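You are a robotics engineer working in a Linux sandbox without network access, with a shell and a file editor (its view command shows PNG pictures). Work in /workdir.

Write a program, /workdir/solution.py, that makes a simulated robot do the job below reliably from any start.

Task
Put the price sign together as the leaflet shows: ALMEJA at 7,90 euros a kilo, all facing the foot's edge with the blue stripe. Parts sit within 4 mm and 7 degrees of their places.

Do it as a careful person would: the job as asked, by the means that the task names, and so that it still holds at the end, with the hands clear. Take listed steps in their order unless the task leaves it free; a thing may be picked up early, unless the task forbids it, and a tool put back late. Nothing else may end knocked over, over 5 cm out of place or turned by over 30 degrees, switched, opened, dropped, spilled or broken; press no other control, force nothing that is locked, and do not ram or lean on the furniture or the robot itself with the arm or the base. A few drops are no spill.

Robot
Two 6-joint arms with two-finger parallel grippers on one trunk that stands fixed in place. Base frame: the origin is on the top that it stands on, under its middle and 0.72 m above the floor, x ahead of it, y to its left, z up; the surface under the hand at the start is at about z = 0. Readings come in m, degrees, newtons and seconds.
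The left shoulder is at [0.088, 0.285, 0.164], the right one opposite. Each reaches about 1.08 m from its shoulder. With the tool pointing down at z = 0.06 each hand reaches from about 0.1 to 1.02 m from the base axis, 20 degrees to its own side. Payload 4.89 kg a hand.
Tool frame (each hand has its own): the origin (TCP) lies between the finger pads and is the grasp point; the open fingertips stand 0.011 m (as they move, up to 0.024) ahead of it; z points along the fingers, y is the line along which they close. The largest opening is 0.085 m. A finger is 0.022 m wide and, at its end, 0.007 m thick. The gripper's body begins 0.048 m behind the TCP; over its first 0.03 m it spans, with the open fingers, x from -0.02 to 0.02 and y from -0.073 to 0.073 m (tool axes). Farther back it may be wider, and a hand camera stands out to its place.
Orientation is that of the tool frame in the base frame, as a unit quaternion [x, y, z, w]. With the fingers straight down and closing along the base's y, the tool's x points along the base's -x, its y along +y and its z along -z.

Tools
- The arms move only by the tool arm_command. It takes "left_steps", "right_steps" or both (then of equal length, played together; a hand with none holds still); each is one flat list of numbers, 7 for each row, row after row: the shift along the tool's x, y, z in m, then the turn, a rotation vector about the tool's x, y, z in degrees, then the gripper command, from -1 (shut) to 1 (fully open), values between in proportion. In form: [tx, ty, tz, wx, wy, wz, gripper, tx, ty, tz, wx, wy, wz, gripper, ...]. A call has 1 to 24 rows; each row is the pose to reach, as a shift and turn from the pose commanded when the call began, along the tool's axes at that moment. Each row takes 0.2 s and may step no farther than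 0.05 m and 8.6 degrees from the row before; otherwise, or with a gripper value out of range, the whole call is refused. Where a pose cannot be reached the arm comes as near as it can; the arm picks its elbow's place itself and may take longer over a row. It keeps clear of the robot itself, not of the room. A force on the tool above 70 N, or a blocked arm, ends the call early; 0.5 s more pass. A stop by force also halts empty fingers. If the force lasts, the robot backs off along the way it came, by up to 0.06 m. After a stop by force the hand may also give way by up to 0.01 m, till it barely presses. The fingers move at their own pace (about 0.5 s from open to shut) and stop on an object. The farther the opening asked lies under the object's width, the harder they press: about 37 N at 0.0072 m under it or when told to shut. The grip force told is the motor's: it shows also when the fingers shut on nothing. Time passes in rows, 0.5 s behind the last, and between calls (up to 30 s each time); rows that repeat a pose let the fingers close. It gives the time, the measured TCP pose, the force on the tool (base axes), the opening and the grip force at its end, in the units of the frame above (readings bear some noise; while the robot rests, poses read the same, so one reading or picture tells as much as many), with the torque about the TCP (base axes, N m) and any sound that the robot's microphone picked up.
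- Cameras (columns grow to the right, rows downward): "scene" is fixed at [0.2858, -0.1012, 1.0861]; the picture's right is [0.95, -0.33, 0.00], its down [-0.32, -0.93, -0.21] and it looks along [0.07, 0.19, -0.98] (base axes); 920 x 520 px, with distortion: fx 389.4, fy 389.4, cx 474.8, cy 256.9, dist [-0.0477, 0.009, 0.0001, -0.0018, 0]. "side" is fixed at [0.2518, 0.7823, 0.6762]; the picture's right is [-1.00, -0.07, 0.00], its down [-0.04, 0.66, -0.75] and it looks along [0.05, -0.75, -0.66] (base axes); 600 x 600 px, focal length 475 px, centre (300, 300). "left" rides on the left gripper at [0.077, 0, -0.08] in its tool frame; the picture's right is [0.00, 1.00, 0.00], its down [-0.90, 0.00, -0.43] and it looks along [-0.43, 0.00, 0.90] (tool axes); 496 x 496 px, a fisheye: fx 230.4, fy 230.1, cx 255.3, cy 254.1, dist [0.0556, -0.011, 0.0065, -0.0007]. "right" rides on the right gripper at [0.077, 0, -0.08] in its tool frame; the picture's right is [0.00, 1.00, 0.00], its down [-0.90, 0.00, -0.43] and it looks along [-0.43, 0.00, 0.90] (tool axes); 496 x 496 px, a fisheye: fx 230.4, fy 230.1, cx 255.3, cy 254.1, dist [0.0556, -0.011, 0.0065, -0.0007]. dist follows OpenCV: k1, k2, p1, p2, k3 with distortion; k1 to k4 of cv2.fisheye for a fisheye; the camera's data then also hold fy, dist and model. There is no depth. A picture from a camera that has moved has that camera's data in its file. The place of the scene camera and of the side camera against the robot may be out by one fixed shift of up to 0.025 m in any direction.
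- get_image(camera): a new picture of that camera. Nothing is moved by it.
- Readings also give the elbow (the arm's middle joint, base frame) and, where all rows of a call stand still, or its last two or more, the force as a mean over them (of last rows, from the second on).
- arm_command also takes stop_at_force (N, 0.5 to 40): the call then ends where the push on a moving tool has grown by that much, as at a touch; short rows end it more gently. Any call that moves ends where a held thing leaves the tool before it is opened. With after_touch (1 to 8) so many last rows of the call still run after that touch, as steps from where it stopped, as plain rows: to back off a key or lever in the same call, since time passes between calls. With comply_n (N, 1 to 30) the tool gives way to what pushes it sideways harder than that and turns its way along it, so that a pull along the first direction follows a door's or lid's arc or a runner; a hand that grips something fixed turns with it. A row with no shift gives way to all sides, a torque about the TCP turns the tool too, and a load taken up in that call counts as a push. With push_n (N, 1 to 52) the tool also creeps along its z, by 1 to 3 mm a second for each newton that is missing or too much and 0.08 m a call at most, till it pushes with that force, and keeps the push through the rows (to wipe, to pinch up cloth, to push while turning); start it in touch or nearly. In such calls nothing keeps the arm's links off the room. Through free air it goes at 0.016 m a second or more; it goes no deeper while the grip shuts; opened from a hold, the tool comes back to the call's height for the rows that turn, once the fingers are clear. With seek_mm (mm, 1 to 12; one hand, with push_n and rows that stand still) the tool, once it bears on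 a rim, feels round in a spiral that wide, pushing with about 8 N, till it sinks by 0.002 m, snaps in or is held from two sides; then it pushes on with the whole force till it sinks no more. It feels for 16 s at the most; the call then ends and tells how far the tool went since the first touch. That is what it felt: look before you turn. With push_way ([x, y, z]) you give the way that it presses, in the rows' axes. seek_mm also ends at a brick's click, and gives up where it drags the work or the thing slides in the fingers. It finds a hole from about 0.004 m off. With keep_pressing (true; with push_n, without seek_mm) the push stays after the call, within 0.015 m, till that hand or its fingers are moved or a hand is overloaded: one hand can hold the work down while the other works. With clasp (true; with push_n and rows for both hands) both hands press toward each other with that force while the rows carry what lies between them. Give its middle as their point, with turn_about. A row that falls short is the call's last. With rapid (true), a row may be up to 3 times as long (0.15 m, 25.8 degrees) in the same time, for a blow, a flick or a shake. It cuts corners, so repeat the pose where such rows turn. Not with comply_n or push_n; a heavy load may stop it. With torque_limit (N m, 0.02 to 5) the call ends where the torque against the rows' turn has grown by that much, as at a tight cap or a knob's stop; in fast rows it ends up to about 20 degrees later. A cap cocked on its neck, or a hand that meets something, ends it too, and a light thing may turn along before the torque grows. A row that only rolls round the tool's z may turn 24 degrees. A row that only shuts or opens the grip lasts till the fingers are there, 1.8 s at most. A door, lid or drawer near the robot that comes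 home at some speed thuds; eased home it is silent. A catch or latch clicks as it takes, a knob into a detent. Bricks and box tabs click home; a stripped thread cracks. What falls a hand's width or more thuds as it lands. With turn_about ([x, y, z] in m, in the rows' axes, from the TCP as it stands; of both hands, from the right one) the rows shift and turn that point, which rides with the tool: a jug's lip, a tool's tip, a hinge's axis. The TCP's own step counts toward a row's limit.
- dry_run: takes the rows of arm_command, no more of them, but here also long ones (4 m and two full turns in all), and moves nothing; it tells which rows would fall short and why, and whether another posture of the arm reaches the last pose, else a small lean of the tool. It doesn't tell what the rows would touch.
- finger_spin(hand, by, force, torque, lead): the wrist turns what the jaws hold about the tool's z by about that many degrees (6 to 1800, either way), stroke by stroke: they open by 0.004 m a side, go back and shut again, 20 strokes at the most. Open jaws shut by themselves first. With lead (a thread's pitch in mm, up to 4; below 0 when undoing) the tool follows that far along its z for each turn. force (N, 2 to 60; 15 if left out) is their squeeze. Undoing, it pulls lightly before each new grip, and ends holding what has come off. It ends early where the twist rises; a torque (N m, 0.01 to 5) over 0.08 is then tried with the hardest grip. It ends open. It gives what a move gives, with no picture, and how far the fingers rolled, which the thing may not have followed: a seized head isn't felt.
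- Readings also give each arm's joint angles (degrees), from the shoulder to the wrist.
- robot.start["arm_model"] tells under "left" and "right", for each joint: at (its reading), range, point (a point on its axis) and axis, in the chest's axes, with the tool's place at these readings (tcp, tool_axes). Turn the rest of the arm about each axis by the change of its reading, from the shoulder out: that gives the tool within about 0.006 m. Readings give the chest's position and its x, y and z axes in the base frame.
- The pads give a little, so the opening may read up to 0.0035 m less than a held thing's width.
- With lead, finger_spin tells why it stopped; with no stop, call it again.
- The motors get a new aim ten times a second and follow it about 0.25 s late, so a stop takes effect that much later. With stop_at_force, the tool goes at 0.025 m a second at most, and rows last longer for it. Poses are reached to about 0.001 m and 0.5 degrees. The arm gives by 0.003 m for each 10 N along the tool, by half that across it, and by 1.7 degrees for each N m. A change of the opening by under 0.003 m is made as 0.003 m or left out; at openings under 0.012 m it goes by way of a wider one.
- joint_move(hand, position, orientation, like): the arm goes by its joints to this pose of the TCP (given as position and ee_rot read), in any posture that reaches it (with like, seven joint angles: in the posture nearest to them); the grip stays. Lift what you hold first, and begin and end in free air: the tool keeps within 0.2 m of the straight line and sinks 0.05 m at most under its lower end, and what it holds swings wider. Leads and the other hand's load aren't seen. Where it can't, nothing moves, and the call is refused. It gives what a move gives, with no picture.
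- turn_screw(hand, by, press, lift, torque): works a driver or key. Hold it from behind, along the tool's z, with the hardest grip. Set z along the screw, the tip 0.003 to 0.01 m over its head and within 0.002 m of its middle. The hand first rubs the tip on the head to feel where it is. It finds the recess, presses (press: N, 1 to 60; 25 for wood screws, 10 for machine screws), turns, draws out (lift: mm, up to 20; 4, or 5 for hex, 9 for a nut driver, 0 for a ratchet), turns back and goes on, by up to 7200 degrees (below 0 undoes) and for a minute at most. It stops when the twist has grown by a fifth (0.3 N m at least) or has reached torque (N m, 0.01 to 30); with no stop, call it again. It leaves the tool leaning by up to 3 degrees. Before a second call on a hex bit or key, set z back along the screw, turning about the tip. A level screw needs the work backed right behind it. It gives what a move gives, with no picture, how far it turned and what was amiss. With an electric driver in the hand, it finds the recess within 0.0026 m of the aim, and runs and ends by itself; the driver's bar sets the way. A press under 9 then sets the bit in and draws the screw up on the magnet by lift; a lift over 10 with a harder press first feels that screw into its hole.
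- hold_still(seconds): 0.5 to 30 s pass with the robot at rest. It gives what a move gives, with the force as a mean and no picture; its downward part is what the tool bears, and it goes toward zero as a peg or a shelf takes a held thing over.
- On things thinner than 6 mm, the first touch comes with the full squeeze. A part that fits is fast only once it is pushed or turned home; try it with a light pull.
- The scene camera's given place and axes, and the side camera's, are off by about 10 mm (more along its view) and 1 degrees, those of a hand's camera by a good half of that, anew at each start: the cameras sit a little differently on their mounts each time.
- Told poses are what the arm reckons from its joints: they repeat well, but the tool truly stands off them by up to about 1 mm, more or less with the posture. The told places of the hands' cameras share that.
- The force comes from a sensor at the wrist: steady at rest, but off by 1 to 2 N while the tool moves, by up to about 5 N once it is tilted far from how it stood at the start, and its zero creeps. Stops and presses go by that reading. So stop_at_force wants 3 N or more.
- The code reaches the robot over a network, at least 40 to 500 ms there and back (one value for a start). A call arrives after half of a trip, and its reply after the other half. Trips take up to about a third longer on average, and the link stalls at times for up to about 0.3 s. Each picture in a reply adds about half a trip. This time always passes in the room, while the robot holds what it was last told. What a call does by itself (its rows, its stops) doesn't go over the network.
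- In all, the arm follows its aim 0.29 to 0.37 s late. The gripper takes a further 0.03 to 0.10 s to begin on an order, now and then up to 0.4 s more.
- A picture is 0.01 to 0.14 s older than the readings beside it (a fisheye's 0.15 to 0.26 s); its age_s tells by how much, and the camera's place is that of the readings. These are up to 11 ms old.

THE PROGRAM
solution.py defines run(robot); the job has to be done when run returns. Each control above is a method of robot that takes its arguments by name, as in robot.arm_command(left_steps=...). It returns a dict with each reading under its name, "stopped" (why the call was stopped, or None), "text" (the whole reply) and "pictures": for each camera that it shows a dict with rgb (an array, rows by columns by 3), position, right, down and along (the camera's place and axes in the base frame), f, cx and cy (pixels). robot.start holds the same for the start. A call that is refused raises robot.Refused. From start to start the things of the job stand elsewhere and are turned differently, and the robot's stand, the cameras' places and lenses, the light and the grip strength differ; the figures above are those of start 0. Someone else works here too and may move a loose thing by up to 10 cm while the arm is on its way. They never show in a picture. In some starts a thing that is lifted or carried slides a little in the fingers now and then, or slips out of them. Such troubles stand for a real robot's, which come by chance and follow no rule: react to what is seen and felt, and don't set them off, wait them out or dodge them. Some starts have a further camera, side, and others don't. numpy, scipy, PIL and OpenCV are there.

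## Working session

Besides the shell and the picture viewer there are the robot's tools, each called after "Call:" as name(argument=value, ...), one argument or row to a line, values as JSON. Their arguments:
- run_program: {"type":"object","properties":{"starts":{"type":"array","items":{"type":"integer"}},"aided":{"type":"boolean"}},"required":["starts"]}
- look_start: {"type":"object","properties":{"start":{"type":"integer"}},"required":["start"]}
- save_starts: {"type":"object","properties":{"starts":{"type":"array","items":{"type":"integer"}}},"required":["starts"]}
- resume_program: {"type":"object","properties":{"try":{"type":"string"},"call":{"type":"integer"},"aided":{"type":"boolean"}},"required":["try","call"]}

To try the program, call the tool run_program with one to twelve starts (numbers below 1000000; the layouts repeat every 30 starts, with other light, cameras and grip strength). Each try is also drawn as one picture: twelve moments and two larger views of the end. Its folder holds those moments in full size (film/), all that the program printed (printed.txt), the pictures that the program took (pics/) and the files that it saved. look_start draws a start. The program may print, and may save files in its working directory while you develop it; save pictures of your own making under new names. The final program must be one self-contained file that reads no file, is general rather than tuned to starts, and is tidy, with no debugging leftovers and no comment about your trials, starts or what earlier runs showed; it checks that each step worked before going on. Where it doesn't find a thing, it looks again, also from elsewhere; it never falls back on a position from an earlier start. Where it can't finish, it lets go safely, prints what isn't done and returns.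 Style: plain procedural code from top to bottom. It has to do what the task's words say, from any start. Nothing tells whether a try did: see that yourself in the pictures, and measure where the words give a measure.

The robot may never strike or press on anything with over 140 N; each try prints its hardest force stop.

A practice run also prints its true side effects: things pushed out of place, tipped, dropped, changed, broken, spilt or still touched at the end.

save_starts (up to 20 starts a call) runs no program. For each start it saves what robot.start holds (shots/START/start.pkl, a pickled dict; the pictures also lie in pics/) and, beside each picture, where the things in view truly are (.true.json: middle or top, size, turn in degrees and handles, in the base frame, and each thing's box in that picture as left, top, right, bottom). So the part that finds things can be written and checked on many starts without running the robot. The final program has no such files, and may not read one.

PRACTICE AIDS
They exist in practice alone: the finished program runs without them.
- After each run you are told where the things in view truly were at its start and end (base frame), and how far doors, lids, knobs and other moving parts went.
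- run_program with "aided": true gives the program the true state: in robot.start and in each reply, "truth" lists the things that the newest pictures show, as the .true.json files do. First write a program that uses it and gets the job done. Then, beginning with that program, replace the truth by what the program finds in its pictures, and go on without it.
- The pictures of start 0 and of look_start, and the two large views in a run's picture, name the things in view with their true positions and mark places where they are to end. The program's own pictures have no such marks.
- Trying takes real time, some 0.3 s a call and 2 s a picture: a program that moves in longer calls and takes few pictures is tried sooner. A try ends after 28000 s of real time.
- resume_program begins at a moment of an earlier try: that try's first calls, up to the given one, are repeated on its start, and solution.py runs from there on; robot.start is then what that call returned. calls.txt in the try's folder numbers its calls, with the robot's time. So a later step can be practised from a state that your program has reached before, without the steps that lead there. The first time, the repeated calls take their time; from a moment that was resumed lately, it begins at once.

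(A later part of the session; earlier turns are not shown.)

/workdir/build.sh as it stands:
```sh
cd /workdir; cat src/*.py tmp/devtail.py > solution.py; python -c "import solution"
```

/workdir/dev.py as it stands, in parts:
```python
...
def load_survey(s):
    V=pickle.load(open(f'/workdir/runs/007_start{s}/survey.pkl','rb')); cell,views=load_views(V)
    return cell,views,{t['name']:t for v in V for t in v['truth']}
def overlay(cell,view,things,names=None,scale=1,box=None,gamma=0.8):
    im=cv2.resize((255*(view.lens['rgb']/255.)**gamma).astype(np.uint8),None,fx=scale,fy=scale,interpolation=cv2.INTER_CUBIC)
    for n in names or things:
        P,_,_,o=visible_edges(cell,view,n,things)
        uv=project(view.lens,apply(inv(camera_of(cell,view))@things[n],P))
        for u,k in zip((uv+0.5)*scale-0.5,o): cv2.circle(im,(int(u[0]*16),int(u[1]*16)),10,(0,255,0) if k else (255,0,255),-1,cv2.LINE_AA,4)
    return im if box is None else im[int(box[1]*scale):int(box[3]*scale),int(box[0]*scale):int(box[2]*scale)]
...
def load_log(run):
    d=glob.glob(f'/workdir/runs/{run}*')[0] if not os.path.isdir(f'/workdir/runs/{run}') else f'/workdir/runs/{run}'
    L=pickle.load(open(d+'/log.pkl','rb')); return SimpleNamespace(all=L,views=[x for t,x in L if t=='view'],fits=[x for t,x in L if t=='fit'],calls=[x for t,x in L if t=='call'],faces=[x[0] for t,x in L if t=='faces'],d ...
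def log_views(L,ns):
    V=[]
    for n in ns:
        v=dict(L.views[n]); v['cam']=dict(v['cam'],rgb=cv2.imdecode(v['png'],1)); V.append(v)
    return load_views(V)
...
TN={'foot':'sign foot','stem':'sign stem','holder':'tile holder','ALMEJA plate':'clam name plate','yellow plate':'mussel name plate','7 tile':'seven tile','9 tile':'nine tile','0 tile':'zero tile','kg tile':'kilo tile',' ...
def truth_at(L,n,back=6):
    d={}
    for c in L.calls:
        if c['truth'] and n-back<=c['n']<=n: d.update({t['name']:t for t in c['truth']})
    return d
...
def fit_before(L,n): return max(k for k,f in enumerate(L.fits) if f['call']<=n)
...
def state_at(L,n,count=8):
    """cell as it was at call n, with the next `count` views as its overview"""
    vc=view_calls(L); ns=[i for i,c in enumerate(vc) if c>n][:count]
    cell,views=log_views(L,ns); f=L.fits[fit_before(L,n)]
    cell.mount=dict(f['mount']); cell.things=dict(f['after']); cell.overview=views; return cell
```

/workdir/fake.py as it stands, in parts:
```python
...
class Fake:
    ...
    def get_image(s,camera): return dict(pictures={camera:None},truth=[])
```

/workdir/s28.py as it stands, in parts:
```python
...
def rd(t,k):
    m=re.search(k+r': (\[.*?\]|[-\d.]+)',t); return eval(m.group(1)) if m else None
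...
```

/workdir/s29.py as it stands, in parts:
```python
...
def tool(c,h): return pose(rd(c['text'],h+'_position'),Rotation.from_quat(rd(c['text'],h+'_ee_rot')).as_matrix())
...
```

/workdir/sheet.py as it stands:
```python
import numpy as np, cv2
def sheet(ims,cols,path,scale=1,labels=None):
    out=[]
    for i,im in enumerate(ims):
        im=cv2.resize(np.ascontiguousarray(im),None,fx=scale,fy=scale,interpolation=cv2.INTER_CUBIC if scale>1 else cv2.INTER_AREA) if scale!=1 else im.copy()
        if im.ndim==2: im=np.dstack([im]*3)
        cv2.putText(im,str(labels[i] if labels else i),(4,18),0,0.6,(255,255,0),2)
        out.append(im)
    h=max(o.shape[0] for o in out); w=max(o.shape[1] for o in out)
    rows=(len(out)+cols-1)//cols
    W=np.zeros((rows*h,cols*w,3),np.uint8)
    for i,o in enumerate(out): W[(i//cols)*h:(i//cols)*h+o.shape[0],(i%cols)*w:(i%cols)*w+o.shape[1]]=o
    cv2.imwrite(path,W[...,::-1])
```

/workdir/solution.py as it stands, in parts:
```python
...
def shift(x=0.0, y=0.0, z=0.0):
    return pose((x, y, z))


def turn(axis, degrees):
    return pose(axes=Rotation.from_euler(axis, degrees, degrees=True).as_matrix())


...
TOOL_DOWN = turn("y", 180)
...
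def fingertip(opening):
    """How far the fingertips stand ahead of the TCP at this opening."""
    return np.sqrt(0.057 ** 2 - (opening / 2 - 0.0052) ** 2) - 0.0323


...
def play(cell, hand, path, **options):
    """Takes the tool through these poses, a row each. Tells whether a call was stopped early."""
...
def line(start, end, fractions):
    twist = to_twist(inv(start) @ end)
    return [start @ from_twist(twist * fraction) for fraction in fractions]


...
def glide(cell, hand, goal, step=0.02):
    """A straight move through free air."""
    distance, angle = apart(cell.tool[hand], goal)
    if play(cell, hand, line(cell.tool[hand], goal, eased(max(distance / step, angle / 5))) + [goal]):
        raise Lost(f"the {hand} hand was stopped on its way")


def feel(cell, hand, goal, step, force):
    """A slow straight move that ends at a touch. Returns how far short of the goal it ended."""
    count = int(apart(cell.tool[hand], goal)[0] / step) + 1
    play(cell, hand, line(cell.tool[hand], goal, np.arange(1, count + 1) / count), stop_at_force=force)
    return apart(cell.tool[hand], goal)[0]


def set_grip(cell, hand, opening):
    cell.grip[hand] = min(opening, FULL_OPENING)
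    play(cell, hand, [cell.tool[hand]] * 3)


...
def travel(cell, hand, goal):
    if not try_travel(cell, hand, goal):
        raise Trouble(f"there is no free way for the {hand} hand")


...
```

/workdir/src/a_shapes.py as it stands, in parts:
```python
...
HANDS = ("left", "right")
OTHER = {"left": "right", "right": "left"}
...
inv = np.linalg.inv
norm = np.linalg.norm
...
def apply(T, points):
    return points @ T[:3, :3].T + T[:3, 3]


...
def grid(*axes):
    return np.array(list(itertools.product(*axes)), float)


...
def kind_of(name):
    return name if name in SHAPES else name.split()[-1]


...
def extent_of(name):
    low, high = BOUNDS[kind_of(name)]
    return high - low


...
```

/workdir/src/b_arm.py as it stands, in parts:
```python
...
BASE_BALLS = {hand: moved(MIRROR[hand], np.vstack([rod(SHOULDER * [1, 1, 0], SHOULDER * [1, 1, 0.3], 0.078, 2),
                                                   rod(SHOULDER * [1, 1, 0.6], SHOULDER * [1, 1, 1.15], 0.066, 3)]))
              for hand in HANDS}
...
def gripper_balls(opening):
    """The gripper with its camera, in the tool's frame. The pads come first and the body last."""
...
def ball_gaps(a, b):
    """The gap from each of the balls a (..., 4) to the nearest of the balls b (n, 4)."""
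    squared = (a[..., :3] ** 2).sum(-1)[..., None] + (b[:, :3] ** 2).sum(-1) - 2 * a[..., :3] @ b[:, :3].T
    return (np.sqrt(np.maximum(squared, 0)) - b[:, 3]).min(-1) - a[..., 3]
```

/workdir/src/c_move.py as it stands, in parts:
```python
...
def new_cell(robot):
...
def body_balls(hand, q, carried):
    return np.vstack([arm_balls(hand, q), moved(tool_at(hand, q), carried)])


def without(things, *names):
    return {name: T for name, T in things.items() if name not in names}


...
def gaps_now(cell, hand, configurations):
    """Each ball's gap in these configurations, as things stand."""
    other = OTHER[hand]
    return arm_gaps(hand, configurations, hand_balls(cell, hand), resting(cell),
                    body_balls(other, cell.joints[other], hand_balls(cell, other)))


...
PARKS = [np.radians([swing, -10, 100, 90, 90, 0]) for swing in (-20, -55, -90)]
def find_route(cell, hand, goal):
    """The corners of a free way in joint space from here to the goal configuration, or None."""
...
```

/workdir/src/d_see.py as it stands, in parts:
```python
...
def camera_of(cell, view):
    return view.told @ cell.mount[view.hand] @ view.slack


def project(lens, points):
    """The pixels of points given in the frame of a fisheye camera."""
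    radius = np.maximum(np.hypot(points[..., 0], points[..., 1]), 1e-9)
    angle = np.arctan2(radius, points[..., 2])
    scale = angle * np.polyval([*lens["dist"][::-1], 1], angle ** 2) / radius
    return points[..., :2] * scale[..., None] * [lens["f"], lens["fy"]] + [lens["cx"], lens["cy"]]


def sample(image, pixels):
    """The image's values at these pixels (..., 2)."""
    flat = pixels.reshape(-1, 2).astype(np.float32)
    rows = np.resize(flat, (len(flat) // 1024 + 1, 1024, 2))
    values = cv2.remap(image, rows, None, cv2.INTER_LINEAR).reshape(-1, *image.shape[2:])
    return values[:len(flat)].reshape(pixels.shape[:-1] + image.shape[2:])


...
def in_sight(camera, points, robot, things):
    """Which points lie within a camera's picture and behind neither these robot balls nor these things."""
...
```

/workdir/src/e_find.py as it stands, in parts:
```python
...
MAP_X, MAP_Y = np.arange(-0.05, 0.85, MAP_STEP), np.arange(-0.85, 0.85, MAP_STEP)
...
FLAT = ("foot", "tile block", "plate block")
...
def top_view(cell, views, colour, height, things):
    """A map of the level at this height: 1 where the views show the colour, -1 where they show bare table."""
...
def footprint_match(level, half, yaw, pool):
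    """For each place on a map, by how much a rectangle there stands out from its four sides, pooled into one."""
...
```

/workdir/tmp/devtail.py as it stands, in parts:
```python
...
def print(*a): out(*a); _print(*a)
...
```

View /workdir/tmp/s.png

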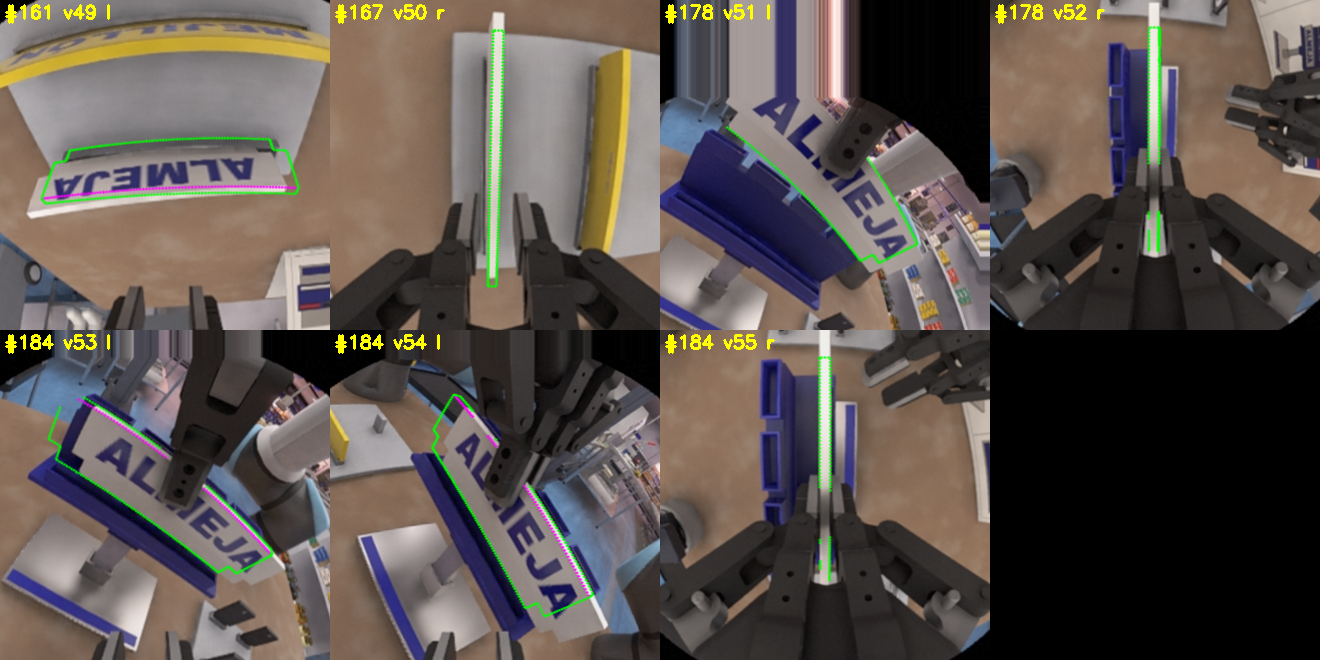

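```bash
cd /workdir && export OMP_NUM_THREADS=1 && cat s28.py | head -30; grep -n -B2 -A1 "did not arrive\|no free way" runs/014_start9/notes.txt runs/014_start12/notes.txt runs/014_start14/notes.txt | cut -c1-170 | grep -v "Trying\|--" | head -30; python - <<'E'
from dev import *
L=load_log('014_start9')
for n in (267,323,390,613,614):
    c=[c for c in L.calls if c['n']==n][0]; t=c['text']
    print(n,c['k'],[l[:230] for l in t.split('\n') if any(w in l for w in ('stopped','short','reach','note','left_joint' if n in(323,390) else 'right_joint','left_position' if n in(323,390) else 'right_position','left_gripper_w' if n in(323,390) else 'right_gripper_w','left_grip_f' if n in(323,390) else 'right_grip_f'))])
E
```

```text
import dev,re
from dev import *
def rd(t,k):
    m=re.search(k+r': (\[.*?\]|[-\d.]+)',t); return eval(m.group(1)) if m else None
def moves(L):
    last={}
    for c in L.calls:
        for t in c['truth'] or []:
            p=np.array(t['centre']); n=t['name']
            if n in last and norm(p-last[n][1])>0.004 and p[2]<0.06 and last[n][1][2]<0.06: print('  ',n,last[n][0],last[n][1],last[n][2],'->',c['n'],p,t['yaw'],t['tilt'])
            last[n]=(c['n'],p,t['yaw'])
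if __name__=='__main__':
  for run,a,b,h in (('013_start7',41,46,'left'),('012_start1',74,78,'right')):
    L=load_log(run); moves(L)
    for c in L.calls:
        if a<=c['n']<=b and c['k']!='get_image': print(c['n'],rd(c['text'],h+'_position'),rd(c['text'],h+'_gripper_width'),rd(c['text'],h+'_wrist_force'),[l[:150] for l in c['text'].split('\n') if 'stopp' in l or 'heard' in l])
  for run in ('013_start0','013_start3','013_start6'): print(run); moves(load_log(run))
runs/014_start9/notes.txt-123-#585 plan 0 tile right w41 at[ 0  1 38] lean3 => w6 at[ 0  0 18] lean0
runs/014_start9/notes.txt-124-#588 TROUBLE
runs/014_start9/notes.txt-126-#609 plan 0 tile right w65 at[ 0  1 32] lean5 => w41 at[ 0 -1 22] lean15
runs/014_start9/notes.txt-127-#614 TROUBLE foot:0.64 leaflet:0.59 ALMEJA plate:0.16 ALMEJA plate:0.06 ALMEJA plate:0.58
runs/014_start9/notes.txt-129-#634 plan 0 tile left w65 at[ 9  1 32] lean21 => w41 at[ 0 -1 22] lean30
runs/014_start12/notes.txt-93-#398 plan 0 tile right w41 at[ 0  1 38] lean15 => w6 at[ 0  0 18] lean1
runs/014_start12/notes.txt-94-#402 TROUBLE
runs/014_start12/notes.txt-96-#424 TROUBLE foot:0.38 foot:0.62 leaflet:0.56 ALMEJA plate:0.76
runs/014_start14/notes.txt-73-#309 TROUBLE
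runs/014_start14/notes.txt-75-#332 print 9 tile 30.49 foot:0.73 leaflet:0.54 ALMEJA plate:0.79 9 tile:0.53/0.46
runs/014_start14/notes.txt-118-#517 TROUBLE
runs/014_start14/notes.txt-120-#517 TROUBLE
runs/014_start14/notes.txt-122-#517 TROUBLE
runs/014_start14/notes.txt-124-#517 TROUBLE
runs/014_start14/notes.txt-126-#517 TROUBLE
runs/014_start14/notes.txt-128-#517 TROUBLE
runs/014_start14/notes.txt-130-#517 TROUBLE
runs/014_start14/notes.txt:132:The left hand is not parked: there is no free way for the left hand.
runs/014_start14/notes.txt:133:The right hand is not parked: there is no free way for the right hand.
runs/014_start14/notes.txt-134-Not done: 0 tile, kg tile.
267 arm_command ['right_position: [0.4985, -0.4375, 0.3406]', 'right_gripper_width: 0.0', 'right_grip_force: 20.8', 'right_joint angles: [-20.1, -9.9, 0.0, 99.9, 89.8, 90.0, 0.0]', 'stopped in row 14 (right hand): the held thing left the tool; the commanded pose is now the measured one']
323 arm_command ['left_position: [0.363, 0.2143, 0.1841]', 'left_gripper_width: 0.0', 'left_grip_force: 20.4', 'left_joint angles: [12.9, -18.6, 0.0, 130.6, 115.2, 90.3, -97.8]', 'stopped in row 6 (left hand): the held thing left the tool; the commanded pose is now the measured one']
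390 arm_command ['left_position: [0.3671, 0.0648, 0.2781]', 'left_gripper_width: 0.0125', 'left_grip_force: 3.1', 'left_joint angles: [9.7, -21.2, 0.0, 133.0, 130.8, 47.3, 29.7]', 'stopped in row 24 (left hand): the held thing left the tool; the commanded pose is now the measured one']
613 arm_command ['right_position: [0.3121, 0.2819, 0.1741]', 'right_gripper_width: 0.0776', 'right_grip_force: 0.2', 'right_joint angles: [56.8, 30.2, 0.0, 81.5, 123.7, 80.5, 92.4]']
614 arm_command ['right_position: [0.2518, 0.2799, 0.0968]', 'right_gripper_width: 0.0776', 'right_grip_force: 0.0', 'right_joint angles: [62.2, 34.4, 0.0, 84.3, 124.7, 84.8, 105.5]', 'right hand out of reach, approached as far as the arm can: row 4 (row 4: the arm would meet the other arm; short by 0.013 m and 1.0 degrees)']
```

```bash
cd /workdir && export OMP_NUM_THREADS=1 && cat > s37.py <<'E'
from s28 import *
def q_of(t,h): return np.radians(np.delete(rd(t,h+'_joint angles'),2))
def cell_at(L,n):
    c=[c for c in L.calls if c['n']<=n and c['k']!='get_image'][-1]; t=c['text']
    f=L.fits[fit_before(L,n)]
    r={f'{h}_{k}':rd(t,f'{h}_{k}') for h in HANDS for k in ('position','ee_rot','joint angles','gripper_width')}
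    cell=new_cell(SimpleNamespace(start=r)); cell.things=dict(f['after']); cell.mount=dict(f['mount']); return cell
if __name__=='__main__':
  for run in sorted(glob.glob('runs/01[234]_*')):
    L=load_log(run[5:])
    for c in L.calls:
        t=c['text'] or ''
        for l in t.split('\n'):
            if 'out of reach' in l or 'would meet' in l:
                h=l.split()[0]; cell=cell_at(L,c['n']); o=OTHER[h]
                a=body_balls(h,cell.joints[h],gripper_balls(cell.width[h])); b=np.vstack([body_balls(o,cell.joints[o],gripper_balls(cell.width[o])),BASE_BALLS[o]])
                g=ball_gaps(a,b); i=g.argmin(); j=ball_gaps(b,a).argmin()
                print(run,c['n'],l[l.find('('):][:110],'gap',g.min().round(3),i,j,np.degrees(cell.joints[o]).round(),np.degrees(cell.joints[h]).round())
  for run,n in (('014_start15',120),('014_start14',517)):
    L=load_log(run); cell=cell_at(L,n)
    for h in HANDS:
        g=gaps_now(cell,h,[cell.joints[h]])[0]; print(run,h,cell.tool[h][:3,3],np.degrees(cell.joints[h]).round(),g.min().round(4),g.argmin(), find_route(cell,h,PARKS[0]) is not None)
E
python s37.py; sed -n '70,135p' runs/014_start14/notes.txt | cut -c1-200| grep -v "SOUND\|TROUBLE$\| aim "
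```

```text
runs/014_start12 402 (row 5: the arm would meet the other arm; short by 0.018 m and 3.0 degrees) gap 0.019 123 4 [-20. -10. 100.  91.  90.  -0.] [ 62.  35.  87. 141.  79. -13.]
runs/014_start9 588 (row 17: the arm would meet the other arm; short by 0.028 m and 6.0 degrees) gap 0.006 164 4 [-20. -10. 100.  90.  90.  -0.] [ 63.  36.  76. 113.  86.  33.]
runs/014_start9 614 (row 4: the arm would meet the other arm; short by 0.013 m and 1.0 degrees) gap 0.014 164 3 [-20. -10. 100.  90.  90.   0.] [ 62.  34.  84. 125.  85. 106.]
014_start15 left [0.2703 0.1209 0.3199] [ 33. -21. 111.  90.  90. 146.] 0.05 6 True
014_start15 right [ 0.4983 -0.437   0.3405] [-20. -10. 100.  90.  90.   0.] 0.05 6 True
014_start14 left [0.1927 0.8369 0.3423] [-90. -10. 100.  90.  90.   0.] 0.024 13 False
014_start14 right [0.1761 0.2484 0.1847] [ 67.  26.  81. 107.  84. -44.] 0.024 43 True
== TEST DROP 9 tile
Trying again: test drop 9 tile.
Trying again: there is no free way for the left hand.
#332 print 9 tile 30.49 foot:0.73 leaflet:0.54 ALMEJA plate:0.79 9 tile:0.53/0.46
#332 figure 9 0.8672 0 0.7464
#332 plan 9 tile left w65 at[ 0  1 32] lean4 => w6 at[ 0  0 18] lean60
#339 closed 9 tile 0.0006903 0.0648 0.065 9 tile:0.34/0.30 ~tile block:0.71/0.73
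#348 held 9 tile [-0.8, 0.8, 1.4, 0.6, 0.1, -0.5]
#351 closed 9 tile 0.0006732 0.0061 0.006 9 tile:0.74/0.67
#360 held 9 tile [2.4, 0.8, -2.6, -0.4, 0.0, -1.7]
#360 high 9 tile [1.8, 2.2, 73.2, 1.9, -0.3, 0.8] 9 tile:0.58/0.38 holder:0.70/0.66 ~plate block:0.73/0.60 ~tile block:0.72/0.73 ~foot:0.70/0.66 ~holder:0.70/0.63
#368 held 9 tile [-0.9, -1.2, 0.8, -0.2, 0.5, 2.1]
#368 low 9 tile [-1.1, -1.6, 17.7, -1.6, 0.7, -1.0] 9 tile:0.54/0.45 holder:0.67/0.63
#395 in 9 tile 1 [-1.1, 1.8, 3.6, 0.2, 0.1, 0.0]
Trying again: the 9 tile did not go in.
#418 plan 9 tile right w6 at[-1  1 16] lean0 -> w6 at[-1  1 16] lean60
#423 held 9 tile [0.4, 1.1, -0.9, -0.0, -0.0, 0.1] foot:0.32 foot:0.39 leaflet:0.57 ALMEJA plate:0.69
#423 high 9 tile [0.6, 0.4, 70.6, -0.6, -0.1, 0.4] 9 tile:0.56/0.38 holder:0.18/0.13 ~plate block:0.72/0.58 ~tile block:0.71/0.72 ~foot:0.43/0.37 ~holder:0.17/0.14
#429 held 9 tile [-0.3, 0.7, 0.2, 0.2, -0.7, -1.6]
#429 low 9 tile [-0.0, 1.9, 17.8, 0.7, -0.2, 0.4] 9 tile:0.53/0.37 holder:0.17/0.13
#431 in 9 tile 0 [-0.2, -0.0, -2.9, -0.0, -0.1, -0.1]
#435 TROUBLE holder:0.16/0.13 9 tile:0.00/0.00
Trying again: the 9 tile is not where it should be.
#459 print 7 tile 42.1 foot:0.37 foot:0.76 leaflet:0.52 ALMEJA plate:0.82 7 tile:0.61/0.56
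#459 figure 7 0.8883 2 0.808
#459 plan 7 tile left w6 at[ 0  0 44] lean15 -> w6 at[ 0  0 44] lean15
#465 closed 7 tile 0.0005946 0.0061 0.006 7 tile:0.68/0.68 ~plate block:0.69/0.67 ~tile block:0.71/0.66 ~foot:0.65/0.65 ~holder:0.58/0.57
#472 held 7 tile [-0.1, 1.9, -0.2, 0.2, -0.7, -2.2]
#472 high 7 tile [-1.0, -3.7, 72.7, 1.1, -0.6, 5.8] 7 tile:0.76/0.66 holder:0.68/0.69 ~plate block:0.56/0.41 ~tile block:0.68/0.64 ~foot:0.72/0.67 ~holder:0.68/0.67
#478 held 7 tile [-0.7, -0.5, 1.9, -0.5, 0.3, 3.1]
#478 low 7 tile [-1.1, -1.9, 18.2, -0.2, 0.4, -3.7] 7 tile:0.65/0.58 holder:0.64/0.62
#480 in 7 tile 0 [0.2, 0.3, -0.3, -0.0, -0.1, 0.0]
#484 done 7 tile [0.7, 0.2, -0.9, -0.4, -0.7, 0.5] holder:0.62/0.62 7 tile:0.65/0.59
Trying again: the 9 tile is not to be seen.
== SKIP 9 tile
#505 plan 0 tile right w6 at[ 0  0 18] lean1 -> w6 at[ 0  0 18] lean0
#513 closed 0 tile 0.0002613 0.0061 0.006 foot:0.75 leaflet:0.64 ALMEJA plate:0.71 0 tile:0.47/0.44 ~tile block:0.72/0.73
== TEST DROP 0 tile
Trying again: test drop 0 tile.
Trying again: there is no free way for the left hand.
Trying again: there is no free way for the left hand.
Trying again: there is no free way for the left hand.
Trying again: there is no free way for the left hand.
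Trying again: there is no free way for the left hand.
Trying again: there is no free way for the left hand.
Trying again: there is no free way for the left hand.
The left hand is not parked: there is no free way for the left hand.
The right hand is not parked: there is no free way for the right hand.
Not done: 0 tile, kg tile.
cpu 284 pics 153 calls 517
```

```bash
cd /workdir && export OMP_NUM_THREADS=1 && cat > s38.py <<'E'
from s37 import *
CASES=[('014_start9',470,'9 tile'),('014_start12',199,'7 tile'),('014_start12',373,'0 tile'),('014_start14',128,'ALMEJA plate'),('014_start14',435,'9 tile'),('014_start9',138,'ALMEJA plate'),('014_start14',395,'foot'),('014_start9',561,'0 tile')]
if __name__=='__main__':
  ims=[];lab=[]
  for run,n,name in CASES:
    L=load_log(run); cell=state_at(L,n); tr={}
    for c in L.calls:
        if c['truth'] and n<c['n']<n+25: tr.update({t['name']:t for t in c['truth']})
    t=tr[TN[name]]; p=np.array(t['centre']); print(run,n,name,t['centre'],t['yaw'],t['tilt'],cell.things.get('foot')[:2,3].round(3))
    def q(v):
        l=apply(inv(camera_of(cell,v)),p); return norm(l)+(0 if in_sight(camera_of(cell,v),p[None]+[0,0,0.01],v.robot,{k:T for k,T in cell.things.items() if k in('holder','leaflet')})[0] else 9)
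    v=min(cell.overview,key=q); l=apply(inv(camera_of(cell,v)),p); c=project(v.lens,l); r=0.13/norm(l)*230; sc=300/(2*r)
    im=overlay(cell,v,{},scale=sc); ims.append(cv2.getRectSubPix(im,(300,300),tuple(float(x) for x in c*sc))); lab.append(f'{run[9:]} #{n} {name[:6]}')
  sheet(ims,4,'tmp/s.png',1,lab)
E
python s38.py
```

```text
014_start9 470 9 tile [0.327, 0.097, 0.016] 101.0 89 [0.284 0.049]
014_start12 199 7 tile [0.345, 0.266, 0.015] -31.0 90 [0.306 0.047]
014_start12 373 0 tile [0.174, 0.334, 0.003] 3.0 90 [0.306 0.047]
014_start14 128 ALMEJA plate [0.392, -0.245, 0.013] -87.0 90 [0.442 0.015]
014_start14 435 9 tile [0.477, 0.035, 0.044] -94.0 0 [0.466 0.012]
014_start9 138 ALMEJA plate [0.346, -0.266, 0.038] -97.0 4 [0.284 0.05 ]
014_start14 395 foot [0.442, 0.015, 0.02] -95.0 0 [0.441 0.015]
014_start9 561 0 tile [0.225, 0.28, 0.003] 134.0 90 [0.284 0.051]
```

View /workdir/tmp/s.png

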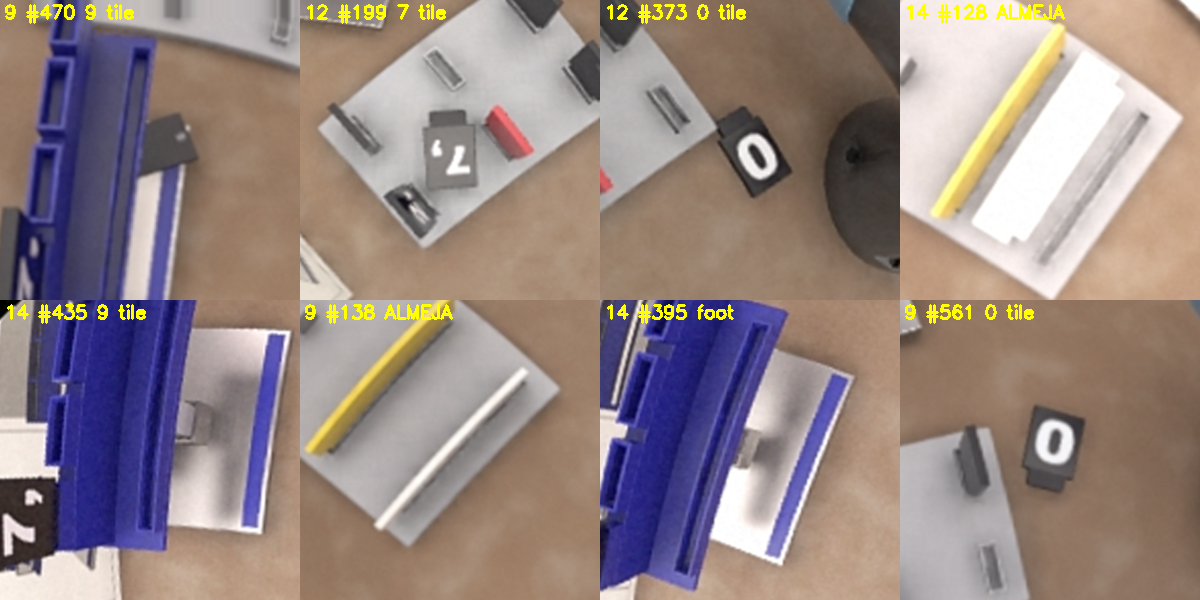

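```bash
cd /workdir && export OMP_NUM_THREADS=1 && cat > tmp/dragtest.py <<'E'

def note(*a): pass
def tru(robot,h,name):
    r=robot.get_image(camera=h)
    for t in r['truth']:
        if t['name'] in name: print(' ',t['name'],t['centre'],t['yaw'],t['tilt'])
def run(robot):
    cell=new_cell(robot); h='left'; N=('seven tile','tile block','kilo tile')
    set_grip(cell,h,0)
    for p,way,rot,F in (((0.345,0.266),(0.003,-0.04),0,4),((0.348,0.226),(0.0,-0.02),25,8),((0.348,0.206),(0.0,-0.075),0,6)):
        T=shift(*p,0.018+fingertip(0))@turn('z',0)@TOOL_DOWN
        travel(cell,h,shift(z=0.1)@T); tru(robot,h,N)
        glide(cell,h,shift(z=0.012)@T); s=feel(cell,h,shift(z=-0.004)@T,0.002,3); print('short',s,cell.tool[h][:3,3])
        A=cell.tool[h]; B=shift(*way)@A@turn('z',rot)
        n=int(norm(way)/0.004)
        rows=[A]*3+line(A,B,np.arange(1,n+1)/n)
        st=play(cell,h,rows,push_n=F); r=robot.hold_still(seconds=0.5)
        print(st,cell.tool[h][:3,3],r['left_wrist_force'])
        glide(cell,h,shift(z=0.1)@cell.tool[h]); tru(robot,h,N)
E
cat src/*.py tmp/dragtest.py > solution.py; sed -n 215,224p runs/014_start12/calls.txt | cut -c1-120
```

```text
215 631.9 s arm_command
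216 632.1 s get_image
217 635.8 s arm_command
218 636.1 s get_image
219 639.2 s arm_command
220 646.9 s arm_command
221 650.4 s arm_command
222 650.7 s get_image
223 675.5 s arm_command
224 678.1 s arm_command
```

Call:
resume_program(
  try="014_start12",
  call=218,
  aided=true,
)

```text
start 12: the program ran to its end; ended at 687 s after 25 calls; force stops 0; side effects: none; picture: runs/015_start12/film.png
truly, at the start (base frame, m): sign foot middle [0.305, 0.048, 0.02], turned 42.0 degrees; sign stem middle [0.296, -0.086, 0.006], turned -89.0 degrees; tile holder middle [0.252, -0.343, 0.053], turned -135.0 degrees; clam name plate middle [0.437, -0.222, 0.033], turned -79.0 degrees; seven tile middle [0.309, 0.208, 0.044], turned -86.0 degrees; nine tile middle [0.394, 0.214, 0.044], turned -86.0 degrees; zero tile middle [0.219, 0.276, 0.044], turned -86.0 degrees; kilo tile middle [0.304, 0.282, 0.044], turned -86.0 degrees; leaflet middle [0.598, 0.115, 0.133], turned -86.0 degrees; two tile middle [0.389, 0.288, 0.044], turned -86.0 degrees; mussel name plate middle [0.353, -0.239, 0.033], turned -79.0 degrees; plate block middle [0.344, -0.241, 0.02], turned -79.0 degrees; tile block middle [0.307, 0.245, 0.011], turned -86.0 degrees
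truly, at the end (base frame, m): sign foot middle [0.329, 0.032, 0.02], turned 22.0 degrees; sign stem middle [0.326, 0.039, 0.065], turned 22.0 degrees; tile holder middle [0.329, 0.032, 0.136], turned 22.0 degrees; clam name plate middle [0.335, 0.016, 0.146], turned 22.0 degrees; seven tile middle [0.371, 0.165, 0.011], turned -44.0 degrees; nine tile middle [0.395, 0.214, 0.044], turned -86.0 degrees; zero tile middle [0.221, 0.276, 0.044], turned -86.0 degrees; kilo tile middle [0.305, 0.282, 0.044], turned -86.0 degrees; four tile middle [0.226, 0.202, 0.044], turned -86.0 degrees; tile block middle [0.308, 0.245, 0.011], turned -86.0 degrees; two tile middle [0.396, 0.289, 0.044], turned -86.0 degrees; leaflet middle [0.598, 0.115, 0.133], turned -86.0 degrees; mussel name plate middle [0.354, -0.239, 0.033], turned -79.0 degrees; plate block middle [0.344, -0.241, 0.02], turned -79.0 degrees
  seven tile [0.345, 0.266, 0.015] -31.0 90
  kilo tile [0.305, 0.282, 0.044] -86.0 0
  tile block [0.308, 0.245, 0.011] -86.0 0
short 0.003563038078420593 [0.3453 0.2657 0.042 ]
False [0.348  0.2265 0.0418] [0.4, 2.2, 5.4]
  seven tile [0.348, 0.226, 0.015] -31.0 90
  kilo tile [0.305, 0.282, 0.044] -86.0 0
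  tile block [0.308, 0.245, 0.011] -86.0 0
  seven tile [0.348, 0.226, 0.015] -31.0 90
  kilo tile [0.305, 0.282, 0.044] -86.0 0
  tile block [0.308, 0.245, 0.011] -86.0 0
short 0.0034435015080953213 [0.3482 0.226  0.0419]
False [0.3487 0.2067 0.0419] [1.1, 2.4, 8.2]
  seven tile [0.35, 0.211, 0.015] -46.0 90
  kilo tile [0.305, 0.282, 0.044] -86.0 0
  tile block [0.308, 0.245, 0.011] -86.0 0
  seven tile [0.35, 0.211, 0.015] -46.0 90
  kilo tile [0.305, 0.282, 0.044] -86.0 0
  tile block [0.308, 0.245, 0.011] -86.0 0
short 0.003648667984387641 [0.3478 0.2058 0.0421]
False [0.3478 0.1339 0.036 ] [-1.4, 14.7, 7.0]
  seven tile [0.371, 0.165, 0.011] -44.0 80
  kilo tile [0.305, 0.282, 0.044] -86.0 0
  tile block [0.308, 0.245, 0.011] -86.0 0
```

```bash
cd /workdir && export OMP_NUM_THREADS=1 && sh build.sh
cat > s39.py <<'E'
from s37 import *
ims=[];lab=[];S={}
for run in sorted(glob.glob('runs/01[34]_*')):
    L=load_log(run[5:]); cell=state_at(L,0); f=L.fits[1]; cell.mount=dict(f['mount']); cell.things=dict(f['after'])
    m=top_view(cell,cell.overview,'blue',0.0,{}); t=(m<-0.5)
    xs=MAP_X[t.sum(1)>15]; ys=MAP_Y[t.sum(0)>15]
    b=[]
    for v in cell.overview:
        br=v.lens['rgb'].max(2); tb=np.median(br[v.colours['table']>0.9])
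        P=apply(cell.things['tile block'],grid((-0.05,0,0.05),(-0.04,0.04),[0.012])); s=in_sight(camera_of(cell,v),P,v.robot,without(cell.things,'tile block'))
        if s.sum()>2: b.append((int(tb),int(np.median(sample(br,project(v.lens,apply(inv(camera_of(cell,v)),P[s])))))))
    print(run[5:],'x',xs.min().round(2),xs.max().round(2),'y',ys.min().round(2),ys.max().round(2),b)
    for n,tag,a in [x for t,x in L.all if t=='note']:
        if tag in('confirm','around') and '15' not in run[-2:]: S.setdefault((tag,kind_of(a[0])),[]).append((round(a[1],2),round(a[2],2)))
for k,v in sorted(S.items()): v=np.array(v); print(k,len(v),'whole',np.sort(v[:,0])[:9],'least',np.sort(v[:,1])[:9],'med',np.median(v,0))
E
python s39.py
```

```text
Traceback (most recent call last):
  File "/workdir/s39.py", line 4, in <module>
    L=load_log(run[5:]); cell=state_at(L,0); f=L.fits[1]; cell.mount=dict(f['mount']); cell.things=dict(f['after'])
                              ~~~~~~~~^^^^^
  File "/workdir/dev.py", line 90, in state_at
    cell,views=log_views(L,ns); f=L.fits[fit_before(L,n)]
                                         ~~~~~~~~~~^^^^^
  File "/workdir/dev.py", line 80, in fit_before
    def fit_before(L,n): return max(k for k,f in enumerate(L.fits) if f['call']<=n)
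                                ~~~^^^^^^^^^^^^^^^^^^^^^^^^^^^^^^^^^^^^^^^^^^^^^^^^
ValueError: max() iterable argument is empty
```

```bash
cd /workdir && export OMP_NUM_THREADS=1 && sed -i 's/def fit_before(L,n): return max(k for k,f in enumerate(L.fits) if f\[.call.\]<=n)/def fit_before(L,n): return max([0]+[k for k,f in enumerate(L.fits) if f["call"]<=n])/' dev.py && python s39.py
```

```text
Traceback (most recent call last):
  File "/workdir/s39.py", line 12, in <module>
    print(run[5:],'x',xs.min().round(2),xs.max().round(2),'y',ys.min().round(2),ys.max().round(2),b)
                      ~~~~~~^^
ValueError: zero-size array to reduction operation minimum which has no identity
```

```bash
cd /workdir && export OMP_NUM_THREADS=1 && sed -i "s/'blue',0.0,{}/'blue',0.004,{}/" s39.py && python s39.py
```

```text
013_start0 x -0.05 0.73 y -0.49 0.69 [(142, 178), (140, 189), (147, 176), (156, 191), (156, 191)]
013_start2 x -0.05 0.73 y -0.59 0.59 [(130, 179), (137, 193), (141, 179), (150, 207), (143, 192), (152, 196)]
013_start3 x -0.05 0.73 y -0.49 0.69 [(164, 240), (161, 232), (154, 209), (153, 212), (150, 208), (152, 206)]
013_start5 x -0.05 0.68 y -0.54 0.64 [(180, 253), (177, 239), (177, 250), (154, 190), (144, 203), (151, 201), (149, 189)]
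013_start6 x -0.05 0.73 y -0.49 0.69 [(169, 247), (153, 222), (182, 225), (186, 255), (145, 213), (151, 194)]
013_start7 x -0.05 0.73 y -0.49 0.69 [(144, 199), (136, 177), (125, 185), (136, 184), (139, 190), (129, 189)]
014_start12 x -0.05 0.73 y -0.49 0.69 [(148, 204), (153, 207), (139, 171), (123, 169), (126, 171), (155, 192)]
014_start14 x -0.05 0.73 y -0.49 0.69 [(181, 241), (182, 220), (168, 228), (166, 221), (178, 212)]
014_start15 x -0.05 0.73 y -0.49 0.69 [(166, 227), (157, 211), (165, 196), (156, 203), (157, 199), (159, 196)]
014_start9 x -0.05 0.73 y -0.49 0.69 [(134, 182), (145, 188), (126, 161), (133, 168), (134, 173), (128, 161)]
('around', 'foot') 83 whole [0.   0.09 0.18 0.26 0.36 0.43 0.44 0.45 0.46] least [0.   0.03 0.15 0.18 0.24 0.27 0.3  0.31 0.32] med [0.62 0.56]
('around', 'holder') 59 whole [0.17 0.49 0.49 0.57 0.58 0.58 0.59 0.59 0.59] least [0.14 0.42 0.43 0.51 0.56 0.57 0.57 0.57 0.57] med [0.64 0.62]
('around', 'plate block') 84 whole [0.43 0.45 0.48 0.48 0.48 0.52 0.53 0.53 0.54] least [0.3  0.33 0.33 0.35 0.36 0.36 0.36 0.37 0.37] med [0.68 0.51]
('around', 'tile block') 101 whole [0.48 0.5  0.5  0.51 0.52 0.52 0.52 0.52 0.52] least [0.36 0.37 0.38 0.38 0.39 0.39 0.39 0.4  0.4 ] med [0.65 0.59]
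('confirm', 'foot') 56 whole [0.44 0.45 0.5  0.51 0.51 0.51 0.53 0.56 0.56] least [0.38 0.39 0.39 0.4  0.41 0.44 0.45 0.47 0.47] med [0.63 0.57]
('confirm', 'holder') 163 whole [0.03 0.16 0.17 0.18 0.48 0.5  0.5  0.55 0.56] least [0.   0.13 0.13 0.13 0.43 0.45 0.45 0.51 0.51] med [0.66 0.64]
('confirm', 'plate') 68 whole [0.24 0.4  0.42 0.43 0.43 0.47 0.47 0.47 0.48] least [0.1  0.1  0.12 0.15 0.17 0.19 0.25 0.31 0.32] med [0.73 0.56]
('confirm', 'stem') 43 whole [0.   0.32 0.35 0.35 0.38 0.38 0.39 0.39 0.39] least [0.   0.31 0.32 0.33 0.33 0.33 0.33 0.34 0.34] med [0.44 0.38]
('confirm', 'tile') 183 whole [0.   0.18 0.34 0.39 0.4  0.41 0.41 0.41 0.42] least [0.   0.18 0.2  0.26 0.3  0.3  0.3  0.32 0.32] med [0.6  0.55]
```

```bash
cd /workdir && export OMP_NUM_THREADS=1 && cat ed.py && rm -rf bak/src_014 && cp -r src bak/src_014 && cat > s40.py <<'E'
# first-guess margins for both orders
from s37 import *
import dev
def surveys():
    for s in (0,1,2,3,4,8,10,11,13,19,20,25):
        cell,views,tr=load_survey(s); cell.overview=views; yield f'007_{s}',cell,tr
    for run in sorted(glob.glob('runs/01[4-9]_*/log.pkl')+glob.glob('runs/013_start[567]/log.pkl')+glob.glob('runs/0[2-9]*/log.pkl')):
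        L=load_log(run.split('/')[1]); cell,views=log_views(L,range(8)); cell.overview=views; yield run.split('/')[1],cell,truth_at(L,22,40)
if __name__=='__main__':
  for tag,cell,tr in surveys():
    o=[]
    for order in (FLAT,FLAT[::-1]):
        rough={}
        for name in order:
            level=top_view(cell,cell.overview,'grey',0.006,rough); half=extent_of(name)[:2]/2
            m=np.max([footprint_match(level,half,y,np.mean) for y in range(0,180,6)],0)
            t=tr[TN[name]]; near=(norm(grid(MAP_X,MAP_Y)-t['centre'][:2],axis=1)<0.04).reshape(m.shape)
            o.append(f"{m[near].max():.2f}/{m[~near].max():.2f}"); rough[name]=shift(*t['centre'][:2])@turn('z',t['yaw'])
        o.append('|')
    print(tag,*o,flush=True)
E
python s40.py
```

```text
def sub(f,a,b,n=1):
    f='/workdir/src/'+f; s=open(f).read(); assert s.count(a)>=1,(f,a); open(f,'w').write(s.replace(a,b) if n==0 else s.replace(a,b,n))
def between(f,a,b,new):
    f='/workdir/src/'+f; s=open(f).read(); i=s.index(a); j=s.index(b,i+1) if b else len(s); open(f,'w').write(s[:i]+new+s[j:])
007_0 1.36/1.08 1.18/1.08 1.24/1.09 | 1.24/1.14 1.18/1.14 1.36/0.82 |
007_1 1.39/1.12 1.33/1.02 1.01/0.98 | 1.01/1.19 1.33/1.17 1.39/0.89 |
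007_2 1.39/1.13 1.28/1.18 1.13/0.90 | 1.13/1.16 1.28/1.17 1.39/0.85 |
007_3 1.44/1.18 1.22/1.33 1.52/1.00 | 1.52/1.28 1.22/1.17 1.44/0.85 |
007_4 1.45/1.19 1.23/1.16 1.38/1.05 | 1.38/1.05 1.23/1.17 1.45/0.84 |
007_8 1.52/1.17 1.42/1.37 1.38/0.97 | 1.38/1.18 1.42/1.20 1.52/0.90 |
007_10 1.44/1.17 1.41/1.43 1.48/1.02 | 1.48/1.23 1.41/1.06 1.44/0.87 |
007_11 1.51/1.18 1.46/1.08 1.14/0.80 | 1.14/1.20 1.46/1.12 1.51/0.85 |
007_13 1.25/1.11 1.28/0.99 1.06/0.82 | 1.06/1.17 1.28/1.11 1.25/0.75 |
007_19 1.41/1.07 1.31/1.22 1.18/0.98 | 1.18/1.14 1.31/1.16 1.41/0.83 |
007_20 1.28/1.03 1.24/1.28 1.26/0.94 | 1.26/1.11 1.24/1.09 1.28/0.85 |
007_25 1.32/1.15 1.31/1.20 1.11/0.97 | 1.11/1.24 1.31/1.20 1.32/0.85 |
013_start5 1.46/1.14 1.52/1.46 1.57/1.02 | 1.57/1.18 1.52/1.11 1.46/0.78 |
013_start6 1.46/1.16 1.40/1.40 1.34/1.01 | 1.34/1.11 1.40/1.17 1.46/0.87 |
013_start7 1.47/1.17 1.36/1.51 1.38/1.01 | 1.38/1.16 1.36/1.13 1.47/0.83 |
014_start12 1.46/1.10 1.39/1.11 1.30/1.01 | 1.30/1.16 1.39/1.09 1.46/0.88 |
014_start14 1.46/1.10 1.29/1.13 1.29/1.07 | 1.29/1.18 1.29/1.22 1.46/0.86 |
014_start15 1.25/1.04 1.10/1.14 1.24/1.01 | 1.24/1.07 1.10/1.13 1.25/0.80 |
014_start9 1.49/1.11 1.41/1.14 1.45/1.03 | 1.45/1.13 1.41/1.12 1.49/0.86 |
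```

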